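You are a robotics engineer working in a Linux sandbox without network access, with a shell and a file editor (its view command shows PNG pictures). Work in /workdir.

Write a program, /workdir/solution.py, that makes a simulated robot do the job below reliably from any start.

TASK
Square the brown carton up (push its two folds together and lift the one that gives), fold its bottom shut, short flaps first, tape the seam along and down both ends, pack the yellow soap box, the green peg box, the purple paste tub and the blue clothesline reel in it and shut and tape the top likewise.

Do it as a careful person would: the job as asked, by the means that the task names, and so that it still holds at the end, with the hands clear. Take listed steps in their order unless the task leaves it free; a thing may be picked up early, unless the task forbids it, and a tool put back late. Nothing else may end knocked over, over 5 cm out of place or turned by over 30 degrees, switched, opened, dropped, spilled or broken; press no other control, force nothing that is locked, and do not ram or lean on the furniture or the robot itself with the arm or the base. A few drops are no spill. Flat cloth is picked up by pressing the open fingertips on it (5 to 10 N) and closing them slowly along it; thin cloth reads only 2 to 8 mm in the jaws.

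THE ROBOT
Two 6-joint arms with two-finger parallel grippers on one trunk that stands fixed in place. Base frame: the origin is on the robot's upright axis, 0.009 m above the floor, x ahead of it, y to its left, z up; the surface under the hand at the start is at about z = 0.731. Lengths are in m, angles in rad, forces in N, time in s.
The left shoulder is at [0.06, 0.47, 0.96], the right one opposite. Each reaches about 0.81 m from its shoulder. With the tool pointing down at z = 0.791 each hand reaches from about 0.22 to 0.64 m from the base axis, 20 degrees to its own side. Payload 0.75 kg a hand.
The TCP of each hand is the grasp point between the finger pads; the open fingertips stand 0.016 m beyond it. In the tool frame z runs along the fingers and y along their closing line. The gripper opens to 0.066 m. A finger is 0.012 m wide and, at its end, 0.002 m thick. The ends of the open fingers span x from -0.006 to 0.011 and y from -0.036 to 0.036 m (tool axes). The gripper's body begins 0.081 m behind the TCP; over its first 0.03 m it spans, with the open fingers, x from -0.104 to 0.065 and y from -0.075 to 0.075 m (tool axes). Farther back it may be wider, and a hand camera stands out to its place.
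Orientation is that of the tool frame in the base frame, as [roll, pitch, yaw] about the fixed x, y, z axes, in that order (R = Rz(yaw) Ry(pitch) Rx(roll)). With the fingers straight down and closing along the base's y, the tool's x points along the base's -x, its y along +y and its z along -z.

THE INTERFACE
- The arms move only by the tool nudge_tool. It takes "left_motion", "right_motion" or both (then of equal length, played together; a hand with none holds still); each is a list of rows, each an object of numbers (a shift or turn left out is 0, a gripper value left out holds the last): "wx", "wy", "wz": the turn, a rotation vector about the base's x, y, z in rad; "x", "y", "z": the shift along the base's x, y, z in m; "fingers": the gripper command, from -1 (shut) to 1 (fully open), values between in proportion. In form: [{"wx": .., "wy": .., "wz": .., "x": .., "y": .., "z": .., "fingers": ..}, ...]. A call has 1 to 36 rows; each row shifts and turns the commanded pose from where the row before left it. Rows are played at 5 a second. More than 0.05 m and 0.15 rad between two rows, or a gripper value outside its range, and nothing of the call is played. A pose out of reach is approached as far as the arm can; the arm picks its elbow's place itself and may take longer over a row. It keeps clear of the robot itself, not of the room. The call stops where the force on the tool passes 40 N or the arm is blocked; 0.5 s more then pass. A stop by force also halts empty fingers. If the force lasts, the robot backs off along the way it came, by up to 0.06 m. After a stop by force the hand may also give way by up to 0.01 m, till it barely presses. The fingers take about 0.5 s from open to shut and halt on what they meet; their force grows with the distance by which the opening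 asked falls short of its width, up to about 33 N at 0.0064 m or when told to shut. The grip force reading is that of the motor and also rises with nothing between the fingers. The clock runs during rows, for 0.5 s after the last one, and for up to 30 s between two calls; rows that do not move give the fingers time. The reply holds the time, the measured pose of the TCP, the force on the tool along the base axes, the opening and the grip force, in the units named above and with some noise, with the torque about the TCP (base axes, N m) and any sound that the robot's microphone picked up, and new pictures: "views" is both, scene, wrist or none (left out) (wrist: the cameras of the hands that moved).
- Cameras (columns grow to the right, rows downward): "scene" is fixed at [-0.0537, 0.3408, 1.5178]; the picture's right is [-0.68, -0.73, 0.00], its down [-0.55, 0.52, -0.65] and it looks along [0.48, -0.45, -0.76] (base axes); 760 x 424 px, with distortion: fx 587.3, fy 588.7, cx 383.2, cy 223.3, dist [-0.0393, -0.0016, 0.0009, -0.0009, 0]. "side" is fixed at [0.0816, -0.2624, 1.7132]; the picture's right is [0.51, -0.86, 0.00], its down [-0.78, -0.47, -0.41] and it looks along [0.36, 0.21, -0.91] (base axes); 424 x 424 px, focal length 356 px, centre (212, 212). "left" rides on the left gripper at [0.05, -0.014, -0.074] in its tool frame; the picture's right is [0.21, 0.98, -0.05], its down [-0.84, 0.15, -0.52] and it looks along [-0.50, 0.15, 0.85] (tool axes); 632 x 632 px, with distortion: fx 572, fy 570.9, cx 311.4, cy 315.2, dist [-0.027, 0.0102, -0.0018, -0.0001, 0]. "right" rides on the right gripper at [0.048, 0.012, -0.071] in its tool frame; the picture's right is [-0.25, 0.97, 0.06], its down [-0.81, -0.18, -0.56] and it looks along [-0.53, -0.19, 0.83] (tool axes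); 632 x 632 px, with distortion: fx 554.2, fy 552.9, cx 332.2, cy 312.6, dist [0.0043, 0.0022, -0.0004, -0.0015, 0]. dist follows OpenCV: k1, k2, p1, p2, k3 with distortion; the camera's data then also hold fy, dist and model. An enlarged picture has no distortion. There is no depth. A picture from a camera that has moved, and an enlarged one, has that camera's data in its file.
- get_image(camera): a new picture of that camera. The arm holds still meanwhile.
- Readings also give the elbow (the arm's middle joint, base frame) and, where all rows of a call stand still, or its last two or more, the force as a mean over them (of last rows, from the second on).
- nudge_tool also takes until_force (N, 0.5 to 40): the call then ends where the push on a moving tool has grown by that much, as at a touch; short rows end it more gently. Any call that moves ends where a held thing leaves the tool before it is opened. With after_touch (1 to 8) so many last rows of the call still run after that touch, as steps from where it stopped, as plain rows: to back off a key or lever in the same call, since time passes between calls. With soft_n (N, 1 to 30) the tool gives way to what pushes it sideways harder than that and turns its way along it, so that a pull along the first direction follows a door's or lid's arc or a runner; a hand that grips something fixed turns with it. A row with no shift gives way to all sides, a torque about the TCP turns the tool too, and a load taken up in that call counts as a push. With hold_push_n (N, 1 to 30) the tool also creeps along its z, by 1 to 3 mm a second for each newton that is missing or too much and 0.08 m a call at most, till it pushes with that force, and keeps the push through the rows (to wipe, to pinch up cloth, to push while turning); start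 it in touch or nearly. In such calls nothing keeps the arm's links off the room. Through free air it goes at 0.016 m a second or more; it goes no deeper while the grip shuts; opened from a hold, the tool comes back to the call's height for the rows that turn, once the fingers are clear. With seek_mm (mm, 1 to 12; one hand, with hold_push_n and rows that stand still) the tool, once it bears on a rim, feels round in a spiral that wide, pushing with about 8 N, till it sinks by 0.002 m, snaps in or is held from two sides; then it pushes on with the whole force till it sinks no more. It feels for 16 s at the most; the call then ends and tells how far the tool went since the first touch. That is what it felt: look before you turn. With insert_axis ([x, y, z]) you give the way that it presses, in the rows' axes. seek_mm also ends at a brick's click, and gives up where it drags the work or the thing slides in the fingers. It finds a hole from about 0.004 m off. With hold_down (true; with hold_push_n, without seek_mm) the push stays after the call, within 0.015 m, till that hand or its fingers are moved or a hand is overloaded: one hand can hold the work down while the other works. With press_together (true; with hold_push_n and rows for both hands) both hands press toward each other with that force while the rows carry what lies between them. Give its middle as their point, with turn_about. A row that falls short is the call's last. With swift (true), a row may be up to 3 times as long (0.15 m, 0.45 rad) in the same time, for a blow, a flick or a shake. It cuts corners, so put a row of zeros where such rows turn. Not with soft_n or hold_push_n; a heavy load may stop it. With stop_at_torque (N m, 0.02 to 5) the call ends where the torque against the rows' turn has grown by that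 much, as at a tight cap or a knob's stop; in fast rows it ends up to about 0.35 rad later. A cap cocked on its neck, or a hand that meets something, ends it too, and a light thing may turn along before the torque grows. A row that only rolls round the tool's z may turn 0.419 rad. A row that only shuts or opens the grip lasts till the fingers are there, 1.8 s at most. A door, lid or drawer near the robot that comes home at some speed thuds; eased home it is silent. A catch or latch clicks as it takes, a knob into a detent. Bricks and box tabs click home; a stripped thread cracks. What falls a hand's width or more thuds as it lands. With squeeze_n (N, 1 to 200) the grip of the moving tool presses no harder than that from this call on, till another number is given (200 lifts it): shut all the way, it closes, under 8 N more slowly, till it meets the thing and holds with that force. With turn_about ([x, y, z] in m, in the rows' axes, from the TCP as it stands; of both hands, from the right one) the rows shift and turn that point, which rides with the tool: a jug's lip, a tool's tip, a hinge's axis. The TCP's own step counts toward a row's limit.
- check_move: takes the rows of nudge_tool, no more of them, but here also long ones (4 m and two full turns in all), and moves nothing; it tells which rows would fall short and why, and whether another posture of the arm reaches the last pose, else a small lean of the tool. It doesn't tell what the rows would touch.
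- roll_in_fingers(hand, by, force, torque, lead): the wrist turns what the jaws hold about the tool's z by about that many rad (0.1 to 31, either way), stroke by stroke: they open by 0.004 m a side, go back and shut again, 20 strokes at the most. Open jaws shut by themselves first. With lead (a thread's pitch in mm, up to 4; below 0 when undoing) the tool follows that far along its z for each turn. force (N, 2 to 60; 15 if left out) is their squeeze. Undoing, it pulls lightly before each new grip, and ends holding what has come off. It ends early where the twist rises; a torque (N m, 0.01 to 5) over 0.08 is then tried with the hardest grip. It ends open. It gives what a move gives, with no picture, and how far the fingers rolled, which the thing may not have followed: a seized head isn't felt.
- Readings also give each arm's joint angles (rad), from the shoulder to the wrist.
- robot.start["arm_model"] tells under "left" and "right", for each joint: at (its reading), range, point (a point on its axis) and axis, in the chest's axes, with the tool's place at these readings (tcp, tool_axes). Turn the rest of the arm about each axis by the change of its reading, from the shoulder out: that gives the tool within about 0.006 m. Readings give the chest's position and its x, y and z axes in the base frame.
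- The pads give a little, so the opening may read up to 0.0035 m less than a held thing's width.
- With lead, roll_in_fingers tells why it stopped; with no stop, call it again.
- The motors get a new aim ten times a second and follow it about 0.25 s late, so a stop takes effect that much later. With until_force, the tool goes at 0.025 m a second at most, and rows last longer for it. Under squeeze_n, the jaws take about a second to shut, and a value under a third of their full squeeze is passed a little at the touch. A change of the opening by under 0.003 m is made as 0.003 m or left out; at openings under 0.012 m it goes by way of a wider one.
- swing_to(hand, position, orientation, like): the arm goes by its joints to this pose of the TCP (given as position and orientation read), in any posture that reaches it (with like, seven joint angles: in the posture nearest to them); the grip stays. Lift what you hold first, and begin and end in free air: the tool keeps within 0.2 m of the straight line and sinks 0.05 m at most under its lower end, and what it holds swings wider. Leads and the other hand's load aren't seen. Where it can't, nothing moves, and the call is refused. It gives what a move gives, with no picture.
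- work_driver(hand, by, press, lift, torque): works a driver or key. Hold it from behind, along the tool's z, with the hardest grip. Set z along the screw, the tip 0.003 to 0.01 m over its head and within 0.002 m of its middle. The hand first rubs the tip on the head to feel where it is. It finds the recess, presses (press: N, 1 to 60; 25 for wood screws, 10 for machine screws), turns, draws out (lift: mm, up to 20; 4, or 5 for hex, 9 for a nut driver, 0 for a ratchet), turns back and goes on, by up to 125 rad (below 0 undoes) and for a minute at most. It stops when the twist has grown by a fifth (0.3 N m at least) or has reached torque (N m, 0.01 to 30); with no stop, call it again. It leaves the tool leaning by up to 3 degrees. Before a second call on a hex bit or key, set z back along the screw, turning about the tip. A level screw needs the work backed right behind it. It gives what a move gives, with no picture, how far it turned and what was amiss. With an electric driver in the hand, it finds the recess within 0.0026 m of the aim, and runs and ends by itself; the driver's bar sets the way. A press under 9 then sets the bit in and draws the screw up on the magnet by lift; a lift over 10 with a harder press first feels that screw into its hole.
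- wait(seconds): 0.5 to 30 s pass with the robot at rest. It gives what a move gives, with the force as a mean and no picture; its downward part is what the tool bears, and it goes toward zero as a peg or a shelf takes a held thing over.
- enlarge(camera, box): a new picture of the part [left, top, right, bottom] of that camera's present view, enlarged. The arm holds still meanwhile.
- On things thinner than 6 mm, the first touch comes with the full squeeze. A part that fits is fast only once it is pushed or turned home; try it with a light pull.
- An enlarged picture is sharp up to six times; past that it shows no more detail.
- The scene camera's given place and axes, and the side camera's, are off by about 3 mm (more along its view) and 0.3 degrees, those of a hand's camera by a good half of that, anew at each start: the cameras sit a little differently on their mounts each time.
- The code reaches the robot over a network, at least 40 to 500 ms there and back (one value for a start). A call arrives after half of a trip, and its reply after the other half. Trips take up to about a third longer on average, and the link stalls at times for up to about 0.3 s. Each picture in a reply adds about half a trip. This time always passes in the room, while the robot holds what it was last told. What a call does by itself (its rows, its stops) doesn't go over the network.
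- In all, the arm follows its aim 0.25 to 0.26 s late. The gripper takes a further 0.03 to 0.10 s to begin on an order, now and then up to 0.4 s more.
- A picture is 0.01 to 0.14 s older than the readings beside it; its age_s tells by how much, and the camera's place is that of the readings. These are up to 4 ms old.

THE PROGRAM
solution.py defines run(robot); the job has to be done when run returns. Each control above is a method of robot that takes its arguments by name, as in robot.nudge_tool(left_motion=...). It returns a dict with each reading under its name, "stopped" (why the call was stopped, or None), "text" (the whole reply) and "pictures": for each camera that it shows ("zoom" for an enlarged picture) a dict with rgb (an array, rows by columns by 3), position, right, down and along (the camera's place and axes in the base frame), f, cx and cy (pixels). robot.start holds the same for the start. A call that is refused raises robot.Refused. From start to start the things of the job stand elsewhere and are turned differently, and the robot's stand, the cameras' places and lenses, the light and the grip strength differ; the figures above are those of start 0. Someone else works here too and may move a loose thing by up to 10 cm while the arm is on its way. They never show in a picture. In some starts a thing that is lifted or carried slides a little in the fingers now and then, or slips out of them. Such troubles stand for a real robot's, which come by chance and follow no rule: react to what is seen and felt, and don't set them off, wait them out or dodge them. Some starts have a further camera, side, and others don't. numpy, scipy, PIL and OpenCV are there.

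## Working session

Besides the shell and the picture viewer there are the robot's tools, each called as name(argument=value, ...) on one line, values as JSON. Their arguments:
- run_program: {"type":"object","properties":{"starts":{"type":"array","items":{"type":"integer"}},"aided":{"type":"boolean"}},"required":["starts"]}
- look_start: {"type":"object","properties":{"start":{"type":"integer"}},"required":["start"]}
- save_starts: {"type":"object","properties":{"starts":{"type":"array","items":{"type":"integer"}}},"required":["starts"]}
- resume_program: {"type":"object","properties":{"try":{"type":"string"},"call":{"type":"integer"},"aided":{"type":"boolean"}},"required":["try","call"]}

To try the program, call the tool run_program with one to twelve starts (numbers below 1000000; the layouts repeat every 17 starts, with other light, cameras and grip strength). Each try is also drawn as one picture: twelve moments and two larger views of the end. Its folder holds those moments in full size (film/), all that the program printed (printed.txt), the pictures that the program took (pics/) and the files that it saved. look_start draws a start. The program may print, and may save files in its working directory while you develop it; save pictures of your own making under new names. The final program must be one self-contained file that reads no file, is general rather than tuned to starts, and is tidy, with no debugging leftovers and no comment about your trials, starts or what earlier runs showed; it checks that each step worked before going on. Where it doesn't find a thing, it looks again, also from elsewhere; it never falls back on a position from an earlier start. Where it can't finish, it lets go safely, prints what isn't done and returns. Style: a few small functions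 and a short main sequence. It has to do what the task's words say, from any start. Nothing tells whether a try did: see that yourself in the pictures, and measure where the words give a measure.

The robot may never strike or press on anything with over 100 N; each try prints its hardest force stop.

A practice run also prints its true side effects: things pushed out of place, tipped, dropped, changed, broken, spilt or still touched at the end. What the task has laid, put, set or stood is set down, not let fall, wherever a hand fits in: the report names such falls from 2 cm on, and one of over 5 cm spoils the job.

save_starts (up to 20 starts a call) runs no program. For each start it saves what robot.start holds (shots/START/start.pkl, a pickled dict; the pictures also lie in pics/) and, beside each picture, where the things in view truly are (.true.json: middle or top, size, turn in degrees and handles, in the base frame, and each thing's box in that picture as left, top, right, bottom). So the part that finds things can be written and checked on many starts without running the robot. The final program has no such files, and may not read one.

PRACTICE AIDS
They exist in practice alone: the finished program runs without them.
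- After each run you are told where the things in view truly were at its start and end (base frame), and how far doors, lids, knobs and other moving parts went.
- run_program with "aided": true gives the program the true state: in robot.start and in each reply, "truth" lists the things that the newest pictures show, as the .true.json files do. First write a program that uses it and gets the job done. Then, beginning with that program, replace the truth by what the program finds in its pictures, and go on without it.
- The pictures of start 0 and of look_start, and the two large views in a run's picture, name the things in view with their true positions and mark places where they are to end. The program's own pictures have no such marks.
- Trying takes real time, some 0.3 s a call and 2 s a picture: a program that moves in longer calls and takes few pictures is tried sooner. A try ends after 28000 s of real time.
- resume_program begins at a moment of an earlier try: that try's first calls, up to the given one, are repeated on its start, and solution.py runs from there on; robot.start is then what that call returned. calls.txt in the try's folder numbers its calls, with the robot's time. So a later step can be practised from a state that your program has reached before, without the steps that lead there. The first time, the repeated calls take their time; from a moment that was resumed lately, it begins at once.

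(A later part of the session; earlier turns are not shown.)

```bash
cd /workdir && cat dev/vision.py
```

```text
from core import *

# ---------------------------------------------------------------- seeing

COLOURS = dict(grey=(0, 0), table=(-.25, -.15), brown=(.22, -.36), orange=(.5, -.8), red=(1., .05),
               yellow=(.17, -1.), green=(-.65, -.38), blue=(-.4, .5), purple=(.33, .55))
SHELF_EDGE = vec(.178, 0, .835)
FACETS = 20
CHROMAS = np.float32(list(COLOURS.values()))


def twist(values):
    """A small change of pose: a shift and a rotation vector."""
    return pose(values[:3], Rotation.from_rotvec(values[3:6]).as_matrix())


def colour_distances(chroma):
    return np.stack([np.hypot(chroma[..., 0] - red, chroma[..., 1] - blue) for red, blue in CHROMAS])


def sample(image, uv):
    """The image's values at the pixel positions uv; 0 outside it."""
    return ndimage.map_coordinates(image, [uv[..., 1], uv[..., 0]], order=1)


def covers(balls, eye, rays):
    """Which rays from the eye pass through one of the balls, or close by."""
    centres, radii = balls[0][0] - eye, balls[1]
    far = norm(centres, axis=1)
    sines = (radii + np.minimum(.08 * far, .03)) / far
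    return (unit(rays) @ unit(centres[sines < .9]).T > np.sqrt(1 - sines[sines < .9] ** 2)).any(-1)


def screened(eye, points, blocks):
    """Which points lie behind one of the blocks, as seen from the eye."""
    hit = np.zeros(points.shape[:-1], bool)
    for T, half in blocks:
        half = np.r_[half[:3 - len(half)], half]
        start, way = (eye - T[:3, 3]) @ T[:3, :3], (points - eye) @ T[:3, :3] + 1e-9
        enter, leave = np.sort([(-half - start) / way, (half - start) / way], 0)
        hit |= enter.max(-1, initial=0) < leave.min(-1, initial=.99)
    return hit


class View:
    """A picture, freed of distortion and colour cast, as the logarithms of red and of blue over green."""

    def __init__(self, camera, picture):
        self.camera = camera
        self.T = pose(picture['position'], np.transpose([picture[axis] for axis in ('right', 'down', 'along')]))
        self.focal, self.centre = vec(picture['f'], picture.get('fy', picture['f'])), vec(picture['cx'], picture['cy']) - .5
        lens = np.vstack([np.c_[np.diag(self.focal), self.centre], Z])
        self.rgb = cv2.undistort(np.asarray(picture['rgb']), lens, vec(*picture.get('dist', [0] * 5)))
        light = np.log(cv2.GaussianBlur(self.rgb.astype(np.float32), (0, 0), 1) + 4)
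        self.chroma = light[..., ::2] - light[..., 1:2]
        for _ in range(4):
            some = self.chroma[::6, ::6]
            nearest = colour_distances(some).argmin(0)
            casts = [np.median(some[nearest == i], 0) - CHROMAS[i] for i in range(3) if np.mean(nearest == i) > .02]
            self.chroma -= np.mean(casts or [0], 0).astype(np.float32)
        self.hidden, self.blocks = np.zeros(light.shape[:2], bool), {}

    def project(self, points, T=None):
        T = self.T if T is None else T
        local = (points - T[:3, 3]) @ T[:3, :3]
        return local[..., :2] / np.maximum(local[..., 2:], .005) * self.focal + self.centre

    def hide(self, arms):
        """Marks where the arms' balls and the robot's shelf lie in the picture."""
        rows, columns = np.mgrid[4:self.hidden.shape[0]:8, 4:self.hidden.shape[1]:8]
        rays = np.dstack([(np.dstack([columns, rows]) - self.centre) / self.focal, np.ones(rows.shape)]) @ self.T[:3, :3].T
        x, _, z = self.T[:3, 3] - SHELF_EDGE - .008
        covered = [rays @ (-z, 0, x) > 0] + [covers(balls, self.T[:3, 3], rays) for balls in arms]
        self.hidden = cv2.resize(np.uint8(np.any(covered[int(x > 0):], 0)), self.hidden.shape[::-1]) > 0

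    def hulls(self, solids):
        """The area that the convex solids cover, and the corners that bound each, counted through all solids."""
        mask, hulls, first = np.zeros(self.hidden.shape, np.uint8), [], 0
        for solid in solids:
            depth = (solid - self.T[:3, 3]) @ self.T[:3, 2] - .015
            cuts = [(a * db - b * da) / (db - da) for (a, da), (b, db) in
                    product(zip(solid[depth > 0], depth[depth > 0]), zip(solid[depth <= 0], depth[depth <= 0]))]
            if depth.max() > 0:
                uv = self.project(np.vstack([solid[depth > 0], *cuts])).astype(np.float32)
                hull = cv2.convexHull(uv, returnPoints=False)[:, 0]
                cv2.fillConvexPoly(mask, np.int32(uv[hull] * 8), 1, shift=3)
                hulls += [] if cuts else [first + hull]
            first += len(solid)
        return mask, hulls

    def evidence(self, colours, rivals=()):
        """For each pixel: 1 if it has one of the colours, -1 if not, 0 on the robot and on rivals of like colour."""
        distances = colour_distances(self.chroma)
        wanted = np.isin(list(COLOURS), colours.split())
        evidence = np.clip((distances[~wanted].min(0) - distances[wanted].min(0)) / .1, -1, 1)
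        evidence[self.hidden & (distances.argmin(0) == 0)] = 0
        evidence[(cv2.dilate(self.hulls(rivals)[0], np.ones((7, 7))) > 0) & (evidence > 0)] = 0
        return evidence


class Outline:
    """Points along the outline of convex solids in a view, with their outward normals."""

    def __init__(self, view, solids, screens=(), spacing=7):
        mask, hulls = view.hulls(solids)
        corners = view.project(np.concatenate(solids))
        ends = np.concatenate([np.c_[hull, np.roll(hull, -1)] for hull in hulls] + [np.zeros((0, 2), int)])
        along = corners[ends[:, 1]] - corners[ends[:, 0]]
        lengths = np.r_[0, np.cumsum(norm(along, axis=1))]
        at = np.interp(np.arange(1, lengths[-1], spacing), lengths, np.arange(len(lengths)))
        self.ends, self.share = ends[at.astype(int)], at[:, None] % 1
        normals = unit(along[at.astype(int)] @ [[0, -1], [1, 0]])
        uv = view.project(self.points(solids))
        keep = sample(1. - mask, uv + 3 * normals) * sample(1. - mask, uv + 7 * normals) > .9
        keep &= ~screened(view.T[:3, 3], self.points(solids), screens)
        self.ends, self.share, self.uv, self.normals = self.ends[keep], self.share[keep], uv[keep], normals[keep]
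        self.scale = view.focal[0] / ((self.points(solids) - view.T[:3, 3]) @ view.T[:3, 2])
        self.slack = np.hypot(.001 * self.scale, .003 * view.focal[0])

    def points(self, solids):
        corners = np.concatenate(solids)
        return corners[self.ends[:, 0]] * (1 - self.share) + corners[self.ends[:, 1]] * self.share

    def match(self, evidence, reach):
        """Finds, up to `reach` metres across the outline, where the evidence drops."""
        pixels = np.clip(reach * self.scale, 2 * self.slack + 1, 90)[:, None]
        steps = np.arange(-int(pixels.max(initial=0)) - 5, int(pixels.max(initial=0)) + 6)
        across = sample(evidence, self.uv[:, None] + steps[:, None] * self.normals[:, None])
        smooth = ndimage.uniform_filter1d(across, 3)
        drop = np.minimum(smooth[:, 2:-8], -smooth[:, 8:-2]) - .2 * np.abs(across[:, 5:-5])
        drop = np.where(np.abs(steps[5:-5]) <= pixels, drop - .3 * np.abs(steps[5:-5]) / pixels, -1)
        best = np.arange(len(drop)), drop.argmax(1) + 5
        self.found = drop.max(1) > .25
        self.shift = steps[best[1]] + 2.5 * ndimage.uniform_filter1d(across, 5)[best]
        middle = len(steps) // 2
        self.wrong = ~self.found & ((smooth[:, middle - 4] < -.5) | (smooth[:, middle + 4] > .5))

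    def misses(self, uv):
        return (((uv - self.uv) * self.normals).sum(1) - self.shift)[self.found]


class Thing:
    """A thing's pose, the numbers of its form, and its shape: for each set of colours, convex solids."""

    def __init__(self, name, shape, T, form=(), rivals=()):
        self.name, self.shape, self.T, self.form, self.rivals = name, shape, T, vec(*form), rivals
        self.hand = self.grip = self.home = None

    def layers(self, change=None):
        T, form = (self.T, self.form) if change is None else self.changed(change)
        return {colours: [place(T, solid) for solid in solids] for colours, solids in self.shape(*form).items()}

    def changed(self, change):
        """The pose and form after a change, whose axes are those of the hand that holds the thing, else the base's."""
        frame = self.T @ self.grip if self.hand else pose(self.T[:3, 3])
        return frame @ twist(change) @ inv(frame) @ self.T, self.form + change[6:6 + len(self.form)]

    def solids(self):
        return sum(self.layers().values(), [])

    def corners(self):
        return np.concatenate(self.solids())

    def blocks(self, whole=True):
        """One block round the whole thing, or one round each of its solids."""
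        solids = list(self.shape(*self.form).values())[-1]
        for solid in [np.vstack(solids)] if whole else solids:
            T, half = block(self.T, solid.min(0), solid.max(0))
            yield T, half[1:] if len(solid) == 2 * FACETS else half

    def outline(self, view, solids):
        """The outline of solids of this thing, as far as neither other things nor its own parts hide it."""
        screens = [screen for name, blocks in view.blocks.items() if name != self.name for screen in blocks]
        return Outline(view, solids, screens + [(self.T @ T, half) for T, half in SCREENS.get(self.name, ())])

    def clues(self, views):
        rivals = [solid for rival in self.rivals for solid in rival.solids()]
        clues = [(view, colours, view.evidence(colours, rivals)) for view in views for colours in self.layers()]
        for view, _, evidence in clues if self.name in GOODS else ():
            lettering = int(.005 * view.focal[0] / norm(self.T[:3, 3] - view.T[:3, 3])) * 2 + 1
            evidence[:] = cv2.morphologyEx(evidence, cv2.MORPH_CLOSE, np.ones((lettering, lettering)))
        return clues

    def search(self, views, radius, turns, margin=.012):
        """Shifts and turns the thing on the table to where its outline best parts its colours from the others."""
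        steps = np.arange(-radius, radius + 1e-6, margin)
        shifts = np.array([(x, y, 0) for x in steps for y in steps])
        clues, options = self.clues(views), []
        for turn in np.radians(turns):
            layers, score = self.layers(np.r_[0, 0, 0, 0, 0, turn, 0 * self.form]), -.1 * norm(shifts, axis=1)
            for view, colours, evidence in clues:
                line = Outline(view, layers[colours], spacing=4)
                few = slice(None, None, len(line.uv) // 50 + 1)
                points = shifts[:, None] + line.points(layers[colours])[few]
                out = margin * line.normals[few] @ view.T[:3, :2].T
                inner, outer = (sample(evidence, view.project(points + s * out)) for s in (-1, 1))
                score = score + (2 * inner - outer).sum(1) / max(len(out), 25)
            options.append((score.max(), *shifts[score.argmax()], 0, 0, turn))
        self.T = self.changed(np.r_[max(options)[1:], 0 * self.form])[0]

    def fit(self, views, spread, reach=.02, cameras=None):
        """Fits the outline to the views; gives the share of it that is confirmed.

        `spread` tells how uncertain the shift, the turn and each number of the form are. Any further entries belong to
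        the function `cameras`, which puts the views where such numbers say.
        """
        own = 6 + len(self.form)
        spread = np.r_[spread, np.zeros(max(0, own - len(spread)))]
        scales, clues = np.diag(spread)[spread > 0], self.clues(views)
        x = np.zeros(len(scales))

        def arrange(x):
            if cameras:
                cameras((x @ scales)[own:])
            return self.layers(x @ scales)

        def residuals(x):
            layers = arrange(x)
            return np.concatenate([line.misses(view.project(line.points(layers[colours])))
                                   for line, (view, colours, _) in zip(lines, clues)])

        for span in np.r_[np.geomspace(reach, .004, 6), .003, .003]:
            layers = arrange(x)
            lines = [self.outline(view, layers[colours]) for view, colours, _ in clues]
            for line, clue in zip(lines, clues):
                line.slack[:] = 1 if cameras else line.slack
                line.match(clue[2], span)
            misses, step = residuals(x), 0 * x
            slopes = np.transpose([(residuals(x + d) - misses) / 1e-4 for d in 1e-4 * np.eye(len(x))])
            slack, scale = np.hstack([(line.slack[line.found], line.scale[line.found]) for line in lines])
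            for tolerance in np.outer((3, 2, 1, 1, 1), np.maximum(span * scale / 4, slack)):
                weighted = slopes.T / (4 * slack * (1 + ((misses + slopes @ step) / tolerance) ** 2)) ** 2
                step = -np.linalg.solve(weighted @ slopes + np.eye(len(x)), weighted @ misses + x)
            x = x + step
        arrange(x)
        self.T, self.form = self.changed(x @ scales)
        found, wrong = (sum(getattr(line, kind).sum() for line in lines) for kind in ('found', 'wrong'))
        return found / (found + wrong + 5)


# ---------------------------------------------------------------- the things' shapes

def cuboid(low, high):
    return np.array(list(product(*zip(low, high))), float)


def cylinder(x, y, radius, low, high):
    angles = np.arange(FACETS) * 2 * np.pi / FACETS
    return np.array([(x + radius * np.cos(a), y + radius * np.sin(a), z) for a in angles for z in (low, high)])


def carton_shape(shear, *flaps):
    """The origin is amid the upper opening, y runs along the seam. The flaps' angles go far, left, near, right."""
    solids = []
    for i, angle in enumerate(flaps[:4]):
        short = i % 2
        middle = rot(Z, 90 * i + shear * (1 - short)) @ vec((.085, .12)[short], 0, -.0505)
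        wall = pose(middle, rot(Z, 90 * i + shear * short)) @ pose(.002 * X)
        half, high = ((.12, .0505), (.085, .0465))[short]
        solids.append(place(wall, cuboid((-.002, -half - .001, -high), (.002, half + .001, high))))
        flap = cuboid((-.002, .003 - half, 0), (.002, half - .003, .086))
        solids.append(place(wall @ pose(high * Z, rot(Y, -angle)), flap))
        solids.append(place(wall @ pose(-high * Z, rot(Y, 180 + flaps[4])), flap))
    return {'brown orange': solids}


def gun_shape():
    """The origin is amid the handle, x runs toward the roller, and z is up as the gun lies."""
    handle = np.vstack([cuboid((-x, -y, -z), (.069, y, z)) for x, y, z in (.056, .008, .011) + .004 * np.eye(3)])
    strip = np.array([(x, y, z) for x, y in ((.172, .052), (.224, -.04)) for z in (-.024, .024)])
    tape = [cylinder(.125, .025, .0545, -.024, .024), strip, cylinder(*ROLLER[:2], .0125, -.024, .024)]
    return {'red': [handle, *(cylinder(.125, .025, .0365, z, z + .001) for z in (-.025, .024))], 'red orange yellow': [handle] + tape}


def board_shape(length, width):
    return {'brown orange yellow green blue purple': [cuboid((-length / 2, -width / 2, 0), (length / 2, width / 2, .012))]}


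def leaflet_shape():
    return {'grey brown orange': [np.array([(x, y, z) for x, z in ((0, 0), (.145, .265), (.193, 0)) for y in (-.21, .21)])]}


def box_shape(colour, length, width, height):
    return {colour: [cuboid((-length / 2, -width / 2, 0), (length / 2, width / 2, height))]}


def round_shape(colour, width, height):
    return {colour: [cylinder(0, 0, width / 2, 0, height)]}


GOODS = {'soap box': (partial(box_shape, 'yellow'), (.09, .05, .034)),
         'peg box': (partial(box_shape, 'green'), (.1, .052, .038)),
         'clothesline reel': (partial(round_shape, 'blue'), (.054, .037)),
         'paste tub': (partial(round_shape, 'purple'), (.05, .038))}
SCREENS = {'gun': [block(pose(), low, high) for low, high in (((.068, -.04, -.03), (.16, .025, -.026)),
                                                              ((.16, -.048, -.03), (.25, -.005, -.026)),
                                                              ((.088, -.012, -.022), (.162, .062, .022)))]}
ROLLER = vec(.2345, -.0335, 0)
ON_TABLE = (.02, .02, .001, 0, 0, .1)
IN_HAND = (.003, .002, .003, .06, .15, .08)
SURE = .5


class Bench(Motion):
    """The robot with its cameras and with what it knows of the things on the table."""

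    def __init__(self, robot):
        super().__init__(robot)
        self.first = {camera: View(camera, picture) for camera, picture in robot.start['pictures'].items()}
        self.fixed = [camera for camera in self.first if camera not in HANDS]
        self.mounts = {hand: inv(self.reading(hand)) @ self.first[hand].T for hand in HANDS}
        self.errors = {camera: np.zeros(6) for camera in self.first}
        self.things, self.table, self.edge = {}, None, None
        for view in self.first.values():
            self.register(view)

    def register(self, view):
        view.given = self.joints(view.camera) - self.arms[view.camera].offset if view.camera in HANDS else view.T
        self.locate(view)
        view.hide([arm.balls(self.joints(hand), self.width(hand)) for hand, arm in self.arms.items()])
        view.blocks = self.screens()
        return view

    def screens(self):
        """The blocks of each thing that may hide another."""
        return {name: list(thing.blocks(False)) for name, thing in self.things.items() if name not in ('board', 'leaflet')}

    def locate(self, view):
        """Puts a view's camera where it truly was, as far as the robot's errors are known."""
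        error = twist(self.errors[view.camera])
        if view.camera in HANDS:
            arm = self.arms[view.camera]
            view.T = arm.tool(view.given + arm.offset) @ self.mounts[view.camera] @ error
        else:
            view.T = pose(view.given[:3, 3]) @ error @ pose(R=view.given[:3, :3])

    def view(self, camera, thing=None):
        """A new picture; that of a fixed camera is enlarged round the thing."""
        if thing and camera in self.fixed:
            uv = self.first[camera].project(thing.corners())
            box = np.clip([uv.min(0) - 20, uv.max(0) + 20], 0, self.first[camera].hidden.shape[::-1]).astype(int)
            if np.ptp(box, axis=0).min() > 30:
                picture = self.call('enlarge', camera=camera, box=box.ravel().tolist())['pictures']['zoom']
                return self.register(View(camera, picture))
        return self.register(View(camera, self.call('get_image', camera=camera)['pictures'][camera]))

    def views(self, thing, enlarged=True):
        """New pictures from the fixed cameras and from the hands' cameras that face the thing."""
        for held in filter(lambda t: t.hand, self.things.values()):
            held.T = self.measured(held.hand) @ inv(held.grip)
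        hands = [hand for hand in HANDS
                 if np.mean(unit(place(inv(self.measured(hand) @ self.mounts[hand]), thing.corners()))[:, 2] > .85) > .2]
        return [self.view(camera, enlarged and thing) for camera in self.fixed + hands]

    def room(self, *but):
        """The obstacles: the table, the robot's shelf and all things but the named and the held ones."""
        blocks = [block(np.eye(4), (0, -1.2, .5), (1.5, 1.2, self.table)), block(pose(SHELF_EDGE), (-.5, -.6, -.06), (0, .6, 0))]
        for name, thing in self.things.items():
            if name == 'leaflet':
                blocks.append(block(thing.T @ pose(R=rot(Y, 28.7)), (0, -.21, 0), (.03, .21, .3)))
            elif name not in but and not thing.hand:
                blocks += thing.blocks(name != 'gun')
        return blocks

    def map_table(self, views):
        """Finds the table's edge from its colour and from the things that stand on it."""
        grid = np.insert(np.dstack(np.mgrid[.1:.9:.01, -1:.6:.01]), 2, self.table, 2)
        bare = sum(sample(view.evidence('table'), view.project(grid)) for view in views) > 0
        points = [grid[ndimage.binary_opening(bare, iterations=3)]] + [thing.corners() for thing in self.things.values()]
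        self.edge = cv2.convexHull(np.float32(np.vstack(points)[:, :2]))

    def crowding(self, thing, enough):
        """The cost of a thing's standing over the table's edge or near to something else."""
        corners = thing.corners()
        points = np.vstack([corners, (corners + np.roll(corners, 2, 0)) / 2])
        inside = min(cv2.pointPolygonTest(self.edge, corner[:2], True) for corner in corners)
        return 300 * (max(0, -inside) + max(0, enough - block_distance(points, self.room(thing.name)[1:]).min()))

    def best_place(self, thing, places, costs):
        """Of (cost, pose) pairs, the pose of the thing at which the sum of what `costs` yields is least."""
        now, best = thing.T, (np.inf, None)
        for total, thing.T in sorted(places, key=lambda p: p[0]):
            terms = costs(thing.T)
            while total < best[0] and (term := next(terms, None)) is not None:
                total += term
            best = min(best, (total, thing.T), key=lambda b: b[0])
        if best[1] is not None: thing.T = best[1]; print('   place', thing.name[:6], (thing.T[:2, 3] * 1e3).round(), round(np.degrees(np.arctan2(thing.T[1, 0], thing.T[0, 0]))), round(best[0], 1), np.round(list(costs(thing.T)), 1))  # dev
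        thing.T = now
        if best[1] is None:
            raise Failed(f'there is no place for the {thing.name}')
        return best[1]

    def rate(self, hand, candidates, opening, but=('carton',), enough=.01):
        """The cost of the best of the strokes."""
        return self.choose(hand, candidates, self.room(*but), opening, None, enough)[0]

    def go(self, hand, candidates, opening=None, but=('carton',), enough=.01, other=None):
        """Takes a hand to the start of the best stroke, which may touch the things named in `but`; gives the stroke."""
        _, stroke, path = self.choose(hand, candidates, self.room(*but), opening, other, enough)
        if path is None:
            raise Failed(f'the {hand} hand cannot reach its work')
        if opening not in (None, self.arms[hand].opening):
            self.grip({hand: opening})
        self.travel(hand, path[0], self.room())
        return stroke

    def onward(self, hand, candidates):
        """The best of the strokes on the carton that the hand can go straight on to."""
        stroke = self.choose(hand, candidates, self.room('carton'), enough=.01, from_here=True)[1]
        if stroke is None:
            raise Failed(f'the {hand} hand cannot reach its work')
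        return stroke

    def approach(self, hand, thing, strokes, opening):
        """Goes to the start of one of the strokes() on a thing, and again if the thing is then seen elsewhere."""
        for _ in range(4):
            stroke, before = self.go(hand, strokes(), opening, (thing.name,), .003), thing.T
            try:
                if self.look(thing) < .01:
                    return list(thing.T @ inv(before) @ stroke)
            except Failed:
                self.find(hand, thing, .14, range(-45, 46, 9))
        raise Failed(f'the {thing.name} does not stay in its place')

    def watch(self, hand, thing, turn=0, roll=0, down=50, distance=.4):
        """Takes a hand to where its camera sees the thing and where it hides little of it from the fixed cameras."""
        arm, corners, candidates = self.arms[hand], thing.corners(), []
        x, y, _ = corners.mean(0) - arm.shoulder
        screens = [screen for name, blocks in self.screens().items() if name != thing.name for screen in blocks]
        for more_turn, more_down, nearer in product((0, -20, 20, -40, 40), (0, -15, 15, -30), (0, .08, -.08)):
            R = aim(np.degrees(np.arctan2(y, x)) + turn + more_turn, down + more_down, roll + 90)
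            T = pose(corners.mean(0), R) @ pose((nearer - distance) * Z, rot(X, -2)) @ inv(self.mounts[hand])
            q = arm.postures(T)[0]
            if not np.isnan(q).any():
                eyes = [self.first[camera].T[:3, 3] for camera in self.fixed]
                hidden = np.mean([covers(arm.balls(q), eye, corners - eye) for eye in eyes])
                hidden += screened(place(T, self.mounts[hand][:3, 3]), corners, screens).mean()
                candidates.append((abs(more_turn) / 40 + abs(more_down) / 40 + abs(nearer) * 5 + 4 * hidden, [T]))
        self.go(hand, candidates, .066, (), .04, self.other(hand))

    def calibrate(self, views):
        """Finds the joints' offsets and the cameras' true places from views of the flat carton."""
        def cameras(values):
            values = values.reshape(-1, 6)
            self.errors = dict(zip(self.errors, values[2:]))
            for arm, offset in zip(self.arms.values(), values):
                arm.q, arm.offset = arm.q + offset - arm.offset, offset
            for view in [*views, *self.first.values()]:
                self.locate(view)

        spread = [(.01, .01, .006, 0, 0, .03) + (0,) * 6] + 2 * [(.01, .01, .01, .025, .025, .025)]
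        spread += [np.repeat((.0017, .003) if camera in HANDS else (.004, .005), 3) for camera in self.errors]
        return self.things['carton'].fit(views, np.concatenate(spread), .06, cameras)

    def discover(self, thing, views, radius, turns, forms=()):
        """Searches the views for a thing on the table; gives the share of its outline that is confirmed."""
        thing.search(views, radius, turns, np.clip(np.ptp(thing.corners(), axis=0).max() / 25, .008, .015))
        self.things[thing.name] = thing
        return thing.fit(views, ON_TABLE + forms)

    def find(self, hand, thing, radius, turns, forms=()):
        """Looks for a thing from one place after another."""
        centre, form = thing.T, thing.form
        for turn, down in ((0, 65), (40, 50), (-40, 50)):
            thing.T, thing.form = centre, form
            self.watch(hand, thing, turn, down=down)
            if self.discover(thing, self.views(thing, False), radius, turns, forms) > SURE:
                return
        raise Failed(f'the {thing.name} is not to be seen')

    def look(self, thing, forms=(), spread=ON_TABLE):
        """Sees anew where a thing is, also if it has been moved; gives how far it is from where it was expected."""
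        before = thing.T, thing.form
        expected = thing.corners()
        if thing.fit(self.views(thing), spread + forms, .03) < SURE:
            thing.T, thing.form = before
            if self.discover(thing, self.views(thing, False), .12, range(-30, 31, 10), forms) < SURE:
                thing.T, thing.form = before
                raise Failed(f'the {thing.name} is not as expected')
        return norm(thing.corners() - expected, axis=1).mean()

    def carry(self, hand, thing, mass, mass_at=NONE):
        """Makes the thing that a hand has shut on that hand's load."""
        thing.hand, thing.grip = hand, inv(thing.T) @ self.measured(hand)
        self.arms[hand].mass, self.arms[hand].mass_at = mass, place(inv(thing.grip), mass_at)

    def check_grip(self, thing, push_at=NONE):
        """Sees how a thing lies in the fingers by now; gives the tool's pose in the thing's frame."""
        arm = self.arms[thing.hand]
        if self.width(thing.hand) < .012:
            raise Failed(f'the {thing.name} is not in the hand')
        thing.fit(self.views(thing), IN_HAND, .03)
        tool = self.measured(thing.hand)
        thing.grip, corners = inv(thing.T) @ tool, thing.corners()
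        arm.load = np.insert(place(inv(tool), corners[::len(corners) // 50 * 2 + 1]), 3, .003, 1)
        arm.push_at = place(inv(thing.grip), push_at)
        return thing.grip

    def release(self, thing, opening, height):
        """Lets go of a thing, which comes to stand at the given height."""
        arm = self.arms[thing.hand]
        thing.T, thing.hand = level(arm.tool() @ inv(thing.grip), height), None
        arm.load, arm.mass, arm.push, arm.push_at = np.zeros((0, 4)), 0., NONE, .016 * Z
        self.grip({arm.name: min(opening, .066)}, squeeze_n=200)
```

```bash
cd /workdir && cat dev/job2.py
```

```text
from job1 import *

# ---------------------------------------------------------------- folding the flaps

FAR, LEFT, NEAR, RIGHT = range(4)
ON_FLAPS, ON_BOTTOM = .187, .105


def flap(K, which, angle):
    """A flap's frame: x points outward, y along the hinge and z along the flap."""
    return K @ pose(R=rot(Z, 90 * which)) @ pose((.12, 0, -.004) if which % 2 else (.085, 0, 0), rot(Y, -angle))


def see_carton(bench, *flaps):
    """Looks at the standing carton, whose flaps should be at the given angles; gives its pose."""
    carton = bench.things['carton']
    carton.form[1:1 + len(flaps)] = flaps
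    bench.look(carton, (3, 8, 8, 8, 8))
    return carton.T


def push_strokes(K, side):
    """The edge of the lower pad pushes a short flap down."""
    def stroke(turn, roll):
        poses = []
        for angle, off in [(0, .035)] + [(a, .003) for a in (0, 0, 8, 16, 24, 32, 40, 50, 60, 70, 80, 90, 96, 75, 50)] + [(40, .03)]:
            R = K[:3, :3] @ aim(turn - 90 * side, min(35, 28 + .7 * angle), roll)
            poses.append(tip_at(place(flap(K, 2 - side, angle), (off, -.038 * side, .064)) + .02 * R[:, 1] * np.sign(R[2, 1]), R))
        return poses
    return [(abs(turn) / 20, stroke(turn, roll)) for turn, roll in product((0, -15, 15), (90, -90))]


def crease_strokes(K):
    """The jaws straddle the right wall and squeeze its flap against it."""
    way = ((0, 100), (8, 50), (13, 30), (19, 12), (19, -2), (20, -14), (20, -23), (19, -30), (16, -33), (13, -36), (13, -38),
           (13, -38), (22, -25), (22, 100))
    return [(abs(tilt - 5) / 5, [K @ tip_at(vec(24, y - 122, z - 4) / 1000, rot(Y, -25) @ rot(X, -tilt) @ aim(90, 90, 90)) for y, z in way])
            for tilt in (5, 15, -5)]


def turn_strokes(K, side):
    """The fingers pinch the end of a long flap and turn it down."""
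    def stroke(down, roll):
        T = tip_at((0, .097, .072 - down * 2e-4), aim(-90, down, roll))
        poses = [flap(K, 1 - side, angle) @ T for angle in (0, 10, 20, 30, 40, 50, 60, 70, 78, 80, 59 - 9 * side)]
        return [poses[0] @ pose(-.05 * Z)] + poses + [poses[-1] @ pose(-.05 * Z)]
    return [(abs(down - 10) / 10, stroke(down, roll)) for down, roll in product((-10, 0, 10, 20), (0, 180))]


def seam_strokes(K):
    """The open left fingers come down astride the seam."""
    return [(abs(turn) / 10 + abs(down - 40) / 10,
             [K @ tip_at((0, .07, z), aim(turn - 90, down)) for z in (.1, .07, .06, .045, .03, .015, .006)])
            for turn, down in product((0, -15, 15, -30), (25, 33, 40, 50))]


def crease(bench, K):
    """Folds the right short flap over so far and so long that it stays down."""
    stroke = bench.go('right', crease_strokes(K), .066)
    bench.move(dict(right=stroke[1:2]))
    for part, opening in ((stroke[2:6], .044), (stroke[6:9], .026)):
        bench.follow(dict(right=part))
        bench.grip(dict(right=opening))
    bench.follow(dict(right=stroke[9:-2]))
    bench.note('deep')  # dev
    bench.rest(60)
    bench.grip(dict(right=.066))
    bench.move(dict(right=stroke[-2:-1]), push=dict(right=NONE))
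    bench.move(dict(right=stroke[-1:]))


def turn_down(bench, K, hand):
    """Turns a long flap nearly shut and keeps hold of it; gives the rest of the stroke."""
    stroke = bench.go(hand, turn_strokes(K, bench.arms[hand].side), .04)
    bench.follow({hand: stroke[1:2] * 2}, 3)
    bench.grip({hand: 0})
    bench.press({hand: bench.arms[hand].push - 2 * Z})
    bench.follow({hand: stroke[2:-2]}, 4)
    return stroke[-2:]


def fold_shut(bench):
    """Folds the upper flaps shut, the short ones first, and leaves the left hand holding the seam down."""
    K = see_carton(bench)
    strokes = {hand: bench.go(hand, push_strokes(K, arm.side), .04) for hand, arm in bench.arms.items()}
    bench.move({hand: strokes[hand][1:2] for hand in HANDS}, .05)
    bench.follow({hand: strokes[hand][2:-3] for hand in HANDS})
    bench.note('short')  # dev
    bench.rest(20)
    bench.move(dict(right=strokes['right'][-3:-1]), .05, push=dict(right=NONE))
    bench.move(dict(right=strokes['right'][-1:]), .05)
    bench.leave('right', K, (0, -.03, .04))
    crease(bench, see_carton(bench, 0, 95, 0, 55))
    near = turn_down(bench, see_carton(bench, 0, 95, 0, 95), 'right')
    bench.leave('left', K, (0, 0, .02), (0, .13, .03))
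    far = turn_down(bench, see_carton(bench, 0, 90, 80), 'left')
    bench.rest(60)
    bench.move(dict(left=far[:1], right=near[:1]), .06, push=dict(left=NONE))
    bench.grip(dict(left=.03))
    bench.move(dict(left=far[1:]))
    hold = bench.go('left', seam_strokes(see_carton(bench, 48, 90, 68)), .066)
    bench.follow(dict(left=hold[1:5]))
    bench.press(dict(right=NONE))
    bench.grip(dict(right=.016))
    bench.move(dict(right=near[1:]), .06)
    bench.follow(dict(left=hold[5:]), 10)
    bench.press(dict(left=-10 * Z))
    see_carton(bench, 90, 90, 90)


# ---------------------------------------------------------------- taping

def gun_grip(slant=30):
    """The tool's pose on the gun. The more the fingers slant along the handle, the firmer they hold it."""
    return pose(.043 * X, rot(Y, -slant) @ aim(0, 90, 180)) @ pose(.006 * Z)


def gun_strokes(G, held):
    """The fingers come down on the handle and tip the gun up on its nose, first letting it swivel to the slant of `held`."""
    corners, pivot = np.vstack(gun_shape()['red orange yellow']) - .005 * Z, pose(.043 * X)
    inward = unit(vec(*Arm('right').shoulder[:2], G[2, 3]) - G[:3, 3])

    def stroke(slant, turn, back, way):
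        swivel = rot(Y, np.degrees(np.arcsin(held[0, 2])) - slant)
        tips = [*blend(pose(), pose(R=swivel), (0, .5)), *blend(pose(R=swivel), pose(R=rot(rot(Z, way) @ Y, 52)), (0, .3, .6, 1))]
        poses = [pose(inward * back * i / 5) @ G @ pivot @ pose(R=rot(Z, turn)) @ T @ inv(pivot) for i, T in enumerate(tips)]
        poses = [pose((G[2, 3] - .029 - place(T, corners)[:, 2].min()) * Z) @ T @ grip
                 for T, grip in zip(poses, blend(gun_grip(slant), held, (0, .5, 1, 1, 1, 1)))]
        return [pose(.08 * Z) @ poses[0]] + poses + [pose(.04 * Z) @ poses[-1]]
    return [(abs(slant - 20) / 40 + abs(turn) / 10 + 3 * abs(back) + abs(way) / 100, stroke(slant, turn, back, way))
            for slant, turn, back, way in product((0, 15, 28), (0, 8, -8, 16, -16), (0, .12, -.1), (0, 40, -40))]


def gun_poses(K, held, places):
    """Tool poses from the roller's place on the carton and the gun's elevation, swing and lean."""
    def tool(y, z, elevation, swing=0, x=0, lean=0):
        R = rot(Z, swing) @ rot(Y, -lean) @ rot(X, elevation) @ np.transpose([-Y, Z, -X])
        return K @ pose((x, y, z), R) @ pose(-ROLLER) @ held
    return [tool(*numbers) for numbers in places]


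def right_end_strokes(K, held):
    way = ((-.16, .03), (-.16, -.042), (-.124, -.042), (-.124, -.02), (-.124, 0), (-.138, .022))
    return [(abs(e - 115) / 15, gun_poses(K, held, [(y, z, e) for y, z in way])) for e in (115, 125, 100, 88)]


def top_strokes(K, held):
    way = [(-.106, .026)] + [(y, .0145) for y in np.linspace(-.106, .124, 10)]
    return [(abs(e - 100) / 15, gun_poses(K, held, [(y, z, np.interp(y, (-.11, 0, .07, .124), (e, e, 86, 66))) for y, z in way]))
            for e in (100, 112, 88)]


def left_end_strokes(K, held):
    def stroke(e, swing, lean):
        way = ((.134, .02, 50), (.143, .002, e), (.125, .002, e), (.125, -.022, e), (.125, -.046, e), (.139, -.052, 56),
               (.165, -.045, 56), (.15, .06, 75))
        return gun_poses(K, held, [(y, z, up, swing, 0, lean * (up == e)) for y, z, up in way])
    return [((e - 29) / 3 + swing / 2 + lean / 8, stroke(e, swing, lean)) for e, swing, lean in product((29, 33, 37), (0, 3, 6), (0, 6, 12))]


def steady_strokes(K):
    """The left fingers press on the far edge of the carton."""
    return [(abs(down - 40) / 20, [K @ tip_at((.066, y, z), aim(turn - 90, down, roll)) for z in (.03, .004)])
            for y, turn, down, roll in product((.09, .06, .03), (0, -15, -30), (20, 30, 45), (45, 90, 135))]


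def hold_gun(bench):
    return bench.check_grip(bench.things['gun'], ROLLER)


def take_gun(bench):
    gun = bench.things['gun']
    for _ in range(3):
        stroke = bench.approach('right', gun, lambda: gun_strokes(gun.T, gun_grip()), .05)
        bench.follow(dict(right=[pose(.035 * Z) @ stroke[1]]), 3)
        if bench.follow(dict(right=[pose(.005 * Z) @ stroke[1], stroke[1]]), 3, .04) and norm(bench.lag('right')) < .01:
            bench.grip(dict(right=0), squeeze_n=12)
            if .018 < bench.width('right') < .034:
                break
        bench.grip(dict(right=.05), squeeze_n=200)
        bench.leave('right', pose(), .08 * Z)
    else:
        raise Failed('the gun cannot be gripped')
    gun.home = gun.T if gun.home is None else gun.home
    bench.carry('right', gun, .25)
    bench.move(dict(right=stroke[2:4]), .06, push=dict(right=NONE))
    bench.grip(dict(right=0), squeeze_n=200)
    gun.T = bench.measured('right') @ inv(gun_grip())
    bench.carry('right', gun, .4, (.12, .015, 0))
    bench.move(dict(right=stroke[4:]), .08)


def put_gun(bench, G):
    gun = bench.things['gun']
    stroke = bench.go('right', [(cost, poses[:0:-1]) for cost, poses in gun_strokes(G, hold_gun(bench))], but=(), enough=-.003)
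    bench.move(dict(right=[pose(.004 * Z) @ T for T in stroke[1:]]), .05)
    bench.follow(dict(right=stroke[-1:]), 2, .03, -4 * Z)
    bench.release(gun, .05, G[2, 3])
    bench.leave('right', G, .09 * Z)


def roll(bench, normal, force, poses):
    """Leads the roller through the poses on a face; where no tape is heard to unroll, it presses harder."""
    sunk = more = 0
    for T in poses:
        bench.heard = ''
        for more in np.arange(max(more - .5, 0), 5, 1.5):
            bench.follow(dict(right=[pose(-sunk * Z) @ T]), 3, .04, (force + more) * normal)
            sunk = np.clip(sunk - bench.lag('right')[2] * normal[2], -.008, .008)
            if 'rip' in bench.heard:
                break
        print(f'+{more}', end=' ')  # dev
    bench.roller(bench.things['carton'].T)  # dev


def run_tape(bench):
    """Runs the gun up the right end, along the seam and down the left end, while the left hand steadies the carton."""
    K, held = bench.things['carton'].T, hold_gun(bench)
    bench.go('right', [(a + b, end + top) for (a, end), (b, top) in product(right_end_strokes(K, held), top_strokes(K, held))])
    end = bench.onward('right', right_end_strokes(K, hold_gun(bench)))
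    bench.move(dict(right=end[:2]))
    roll(bench, K[:3, 1], 6, end[2:5])
    bench.move(dict(right=end[5:]), .05, push=dict(right=NONE))
    top = bench.onward('right', top_strokes(K, hold_gun(bench)))
    bench.follow(dict(right=top[:1] * 2), 3)
    roll(bench, -Z, 6.5, top[1:5])
    bench.leave('left', K, (0, 0, .04), (.12, .15, .1))
    roll(bench, -Z, 7, top[5:-2])
    K = see_carton(bench)
    end = bench.onward('right', left_end_strokes(K, hold_gun(bench)))
    steady = bench.go('left', steady_strokes(K), .01, enough=.025, other=bench.swept('right', top[-2:] + end[:-1]))
    bench.follow(dict(left=steady[1:]), 3)
    bench.press(dict(left=bench.arms['left'].push - 14 * Z))
    roll(bench, -Z, 4.5, top[-2:])
    bench.move(dict(right=end[:1]), .05, push=dict(right=NONE))
    bench.follow(dict(right=end[1:2]), 2, .05)
    roll(bench, -K[:3, 1], 4.5, end[2:5])
    bench.move(dict(right=end[5:6]), .05, push=dict(right=NONE))
    bench.move(dict(right=end[6:7]), .05)
    bench.leave('left', K, (0, 0, .04), (.12, .15, .1))
    bench.move(dict(right=end[7:]), .08)


def check_tape(bench):
    """All along the seam and down both ends, some camera must show more orange than on the card at either side."""
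    carton = bench.things['carton']
    for hand, turn in (('right', 40), ('left', 0)):
        end = Thing('end', partial(box_shape, 'orange'), carton.T @ pose((0, .13 * bench.arms[hand].side, -.05)), (.1, .002, .05))
        bench.watch(hand, end, turn, down=40, distance=.35)
    K = see_carton(bench, 90, 90, 90)
    spots = [(vec(0, y, .002), Z) for y in np.linspace(-.108, .108, 19)]
    spots += [(vec(0, .122 * side, z), side * Y) for side, z in product((-1, 1), (-.016, -.028, -.04))]
    points = place(K, [[spot + x * X for x in (-.05, -.012, .012, .05)] for spot, _ in spots])
    tints = []
    for view in bench.views(carton):
        uv, eye = view.project(points), place(inv(K), view.T[:3, 3])
        seen = (sample(1. - view.hidden, uv) > .9).all(1) & [unit(eye - spot) @ normal > .2 for spot, normal in spots]
        tints.append(sample(view.chroma @ (.5, -.85), uv) @ (-.5, .5, .5, -.5) * seen)
    print('   tint', *np.int32(np.max(tints, 0) * 100))  # dev
    if np.max(tints, 0).min() < .2:
        raise Failed('the tape has a gap')


def tape(bench, rest):
    """Tapes the upper seam; afterwards the gun is laid at `rest`."""
    if not bench.arms['left'].push.any():
        hold = bench.go('left', seam_strokes(see_carton(bench)), .066)
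        bench.follow(dict(left=hold[1:]), 10)
        bench.press(dict(left=-10 * Z))
        see_carton(bench, 90, 90, 90)
    take_gun(bench)
    run_tape(bench)
    put_gun(bench, rest)
    check_tape(bench)


# ---------------------------------------------------------------- standing the carton up and turning it over

def raise_strokes(K, site):
    """The right hand pinches the upper bottom flap of the lying carton and carries the carton upright to the site."""
    middles = blend(K @ pose(-.0505 * Z, rot(Y, 90)), site @ pose(-.0505 * Z), (.1, .3, .6, .9, 1, 1))
    way = [pose((*M[:2, 3], site[2, 3] - ON_FLAPS + up + rot(Y, angle)[0] @ (.089, 0, .1365)), M[:3, :3] @ rot(Y, angle - 90 + sag))
           @ pose(.0505 * Z) for M, angle, up, sag in zip(middles, (20, 45, 70, 90, 90, 90), (.01, .02, .03, .03, .025, 0), (0, 2, 3, 0, 0, 0))]

    def stroke(y, slant, roll):
        T = tip_at((.002, y, .05 + slant * 2e-4), aim(-90, 90 + slant, roll))
        poses = [pose(-.012 * Z) @ flap(K, FAR, -20) @ T] + [flap(W, FAR, 0) @ T for W in way]
        return [poses[0] @ pose(-.06 * Z)] + poses + [poses[-1] @ pose(-.05 * Z)]
    return [(abs(y) * 20, stroke(y, slant, roll))
            for (y, slant), roll in product(((.04, -25), (0, 0), (0, 25), (-.04, 45), (-.065, 60), (-.085, 80)), (0, 180))]


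def flip_strokes(K, site, side):
    """The hands clamp the carton by its ends; the right one rolls it over, and the left one is its pivot."""
    start, end = K @ pose(-.064 * Z), site @ pose(-.039 * Z)
    way = blend(start, end, np.linspace(0, 1, 7))
    way[:, 2, 3] = K[2, 3]

    def grip(out, tilt, roll):
        return tip_at((0, side * (.122 + out), 0), aim(-90 * side, tilt, roll))

    def stroke(roll):
        return ([pose(.08 * Z) @ start @ grip(.03, 14, roll), start @ grip(.03, 14, roll), start @ grip(0, 14, roll)]
                + [T @ grip(0, 0 if roll else 7, roll * (1 - i / 6)) for i, T in enumerate(way)]
                + [pose(up * Z) @ end @ grip(out, 14, 0) for up, out in ((.02, 0), (0, 0), (0, .025), (.1, .03))])
    return [(0, stroke(roll)) for roll in ((0,) if side > 0 else (180, -180))]


def sites(bench, height):
    """Poses for the carton, the cheaper the better both arms reach round it."""
    return [(10 * np.hypot(x - .39, y + .21) + abs(yaw - 55 - 180 * y) / 10, pose((x, y, bench.table + height), rot(Z, yaw)))
            for x, y, yaw in product(np.arange(.33, .48, .03), np.arange(-.3, -.08, .03), range(0, 40, 5))]


def working_costs(bench, K):
    """The costs of shutting and taping the carton where it stands at K."""
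    for strokes in (left_end_strokes, right_end_strokes, top_strokes):
        yield bench.rate('right', strokes(K, gun_grip()), .026, ('carton', 'gun'))
    yield bench.rate('right', crease_strokes(K), .066)
    for hand, strokes in product(HANDS, (push_strokes, turn_strokes)):
        yield bench.rate(hand, strokes(K, bench.arms[hand].side), .04, ('carton', *GOODS))


def stand_up(bench):
    """Stands the carton bottom up and square where the arms can work on it."""
    def costs(K):
        yield bench.crowding(carton, .025)
        yield from working_costs(bench, K)
        yield bench.rate('right', raise_strokes(lying, K), .05)
        yield bench.rate('right', grasps, .05, ('gun',), 0)
        for hand, arm in bench.arms.items():
            yield bench.rate(hand, [(0, poses[:10]) for _, poses in flip_strokes(K, K, arm.side)], .025, ('carton', 'gun'))

    carton = bench.things['carton']
    lying, grasps = carton.T, gun_strokes(bench.things['gun'].T, gun_grip())
    site = bench.best_place(carton, sites(bench, ON_FLAPS), costs)
    stroke = bench.approach('right', carton, lambda: raise_strokes(carton.T, site), .05)
    bench.move(dict(right=stroke[1:2]), .06)
    bench.grip(dict(right=0))
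    bench.move(dict(right=stroke[2:-2]), .07)
    carton.T = pose(.02 * Z) @ site
    bench.watch('left', carton, down=60)
    bench.look(carton, (3, 4), (.02, .02, .01, .05, .05, .1))
    grip = inv(level(carton.T, site[2, 3])) @ stroke[-2]
    tipped = site @ pose((-.087, 0, -ON_FLAPS - .002), rot(Y, -4)) @ pose((.087, 0, ON_FLAPS))
    bench.move(dict(right=[pose(.015 * Z) @ tipped @ grip, tipped @ grip]), .04)
    carton.T = tipped
    for _ in range(4):
        bench.look(carton, (3, 4), (.02, .02, .005, .02, .03, .1))
        if abs(carton.form[0]) < 1:
            break
        grip = pose(-np.clip(carton.form[0], -6, 6) * .003 * Y) @ grip
        bench.move(dict(right=[tipped @ grip]), .03)
    bench.move(dict(right=[site @ grip]), .03)
    bench.grip(dict(right=.05))
    bench.leave('right', bench.tool('right'), (0, 0, -.05))
    carton.T = site
    see_carton(bench, 0)


def tape_bottom(bench):
    """Tapes the bottom and lays the gun where it is out of the way of the hand that turns the carton over."""
    def costs(G):
        yield bench.crowding(gun, .03)
        yield bench.rate('right', flip_strokes(K, pose((ON_BOTTOM - ON_FLAPS) * Z) @ K, -1), .05, enough=.025)
        yield bench.rate('right', gun_strokes(G, gun_grip()), .05, ('gun',), 0)

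    gun, K = bench.things['gun'], bench.things['carton'].T
    shifts = [vec(x, y, 0) for x, y in product(np.arange(-.15, .16, .05), np.arange(-.2, .01, .05))]
    tape(bench, bench.best_place(gun, [(5 * norm(shift), pose(shift) @ gun.T) for shift in shifts], costs))


def tape_top(bench):
    tape(bench, bench.things['gun'].home)


def turn_over(bench):
    def costs(site):
        yield bench.crowding(carton, .015)
        for hand, arm in bench.arms.items():
            yield bench.rate(hand, flip_strokes(K, site, arm.side), .025)
        yield from working_costs(bench, site)

    def both(first, last):
        return {hand: strokes[hand][first:last] for hand in HANDS}

    def clamp(T, down=0):
        return {hand: -10 * arm.side * T[:3, 1] - down * Z for hand, arm in bench.arms.items()}

    carton, K = bench.things['carton'], see_carton(bench)
    shut, upright = carton.form, vec(-carton.form[0], 0, 0, 0, 0, 90)
    carton.form = upright
    site = bench.best_place(carton, sites(bench, ON_BOTTOM), costs)
    carton.form = shut
    strokes = {hand: bench.go(hand, flip_strokes(K, site, arm.side), .05 * (hand == 'right')) for hand, arm in bench.arms.items()}
    bench.move(both(1, 2))
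    bench.follow({hand: blend(*strokes[hand][1:3], (.8, 1)) for hand in HANDS}, 2)
    bench.press(clamp(K))
    bench.move(both(3, 4), .06)
    bench.move(both(4, 10), .08, push=clamp(site))
    bench.note('180')  # dev
    bench.move(both(10, 11), .08)
    bench.move(both(11, 12), .03, push=clamp(site, 2))
    bench.press(dict(left=NONE, right=NONE))
    bench.move(both(12, 14), .08)
    carton.T, carton.form = site, upright
    see_carton(bench)
```

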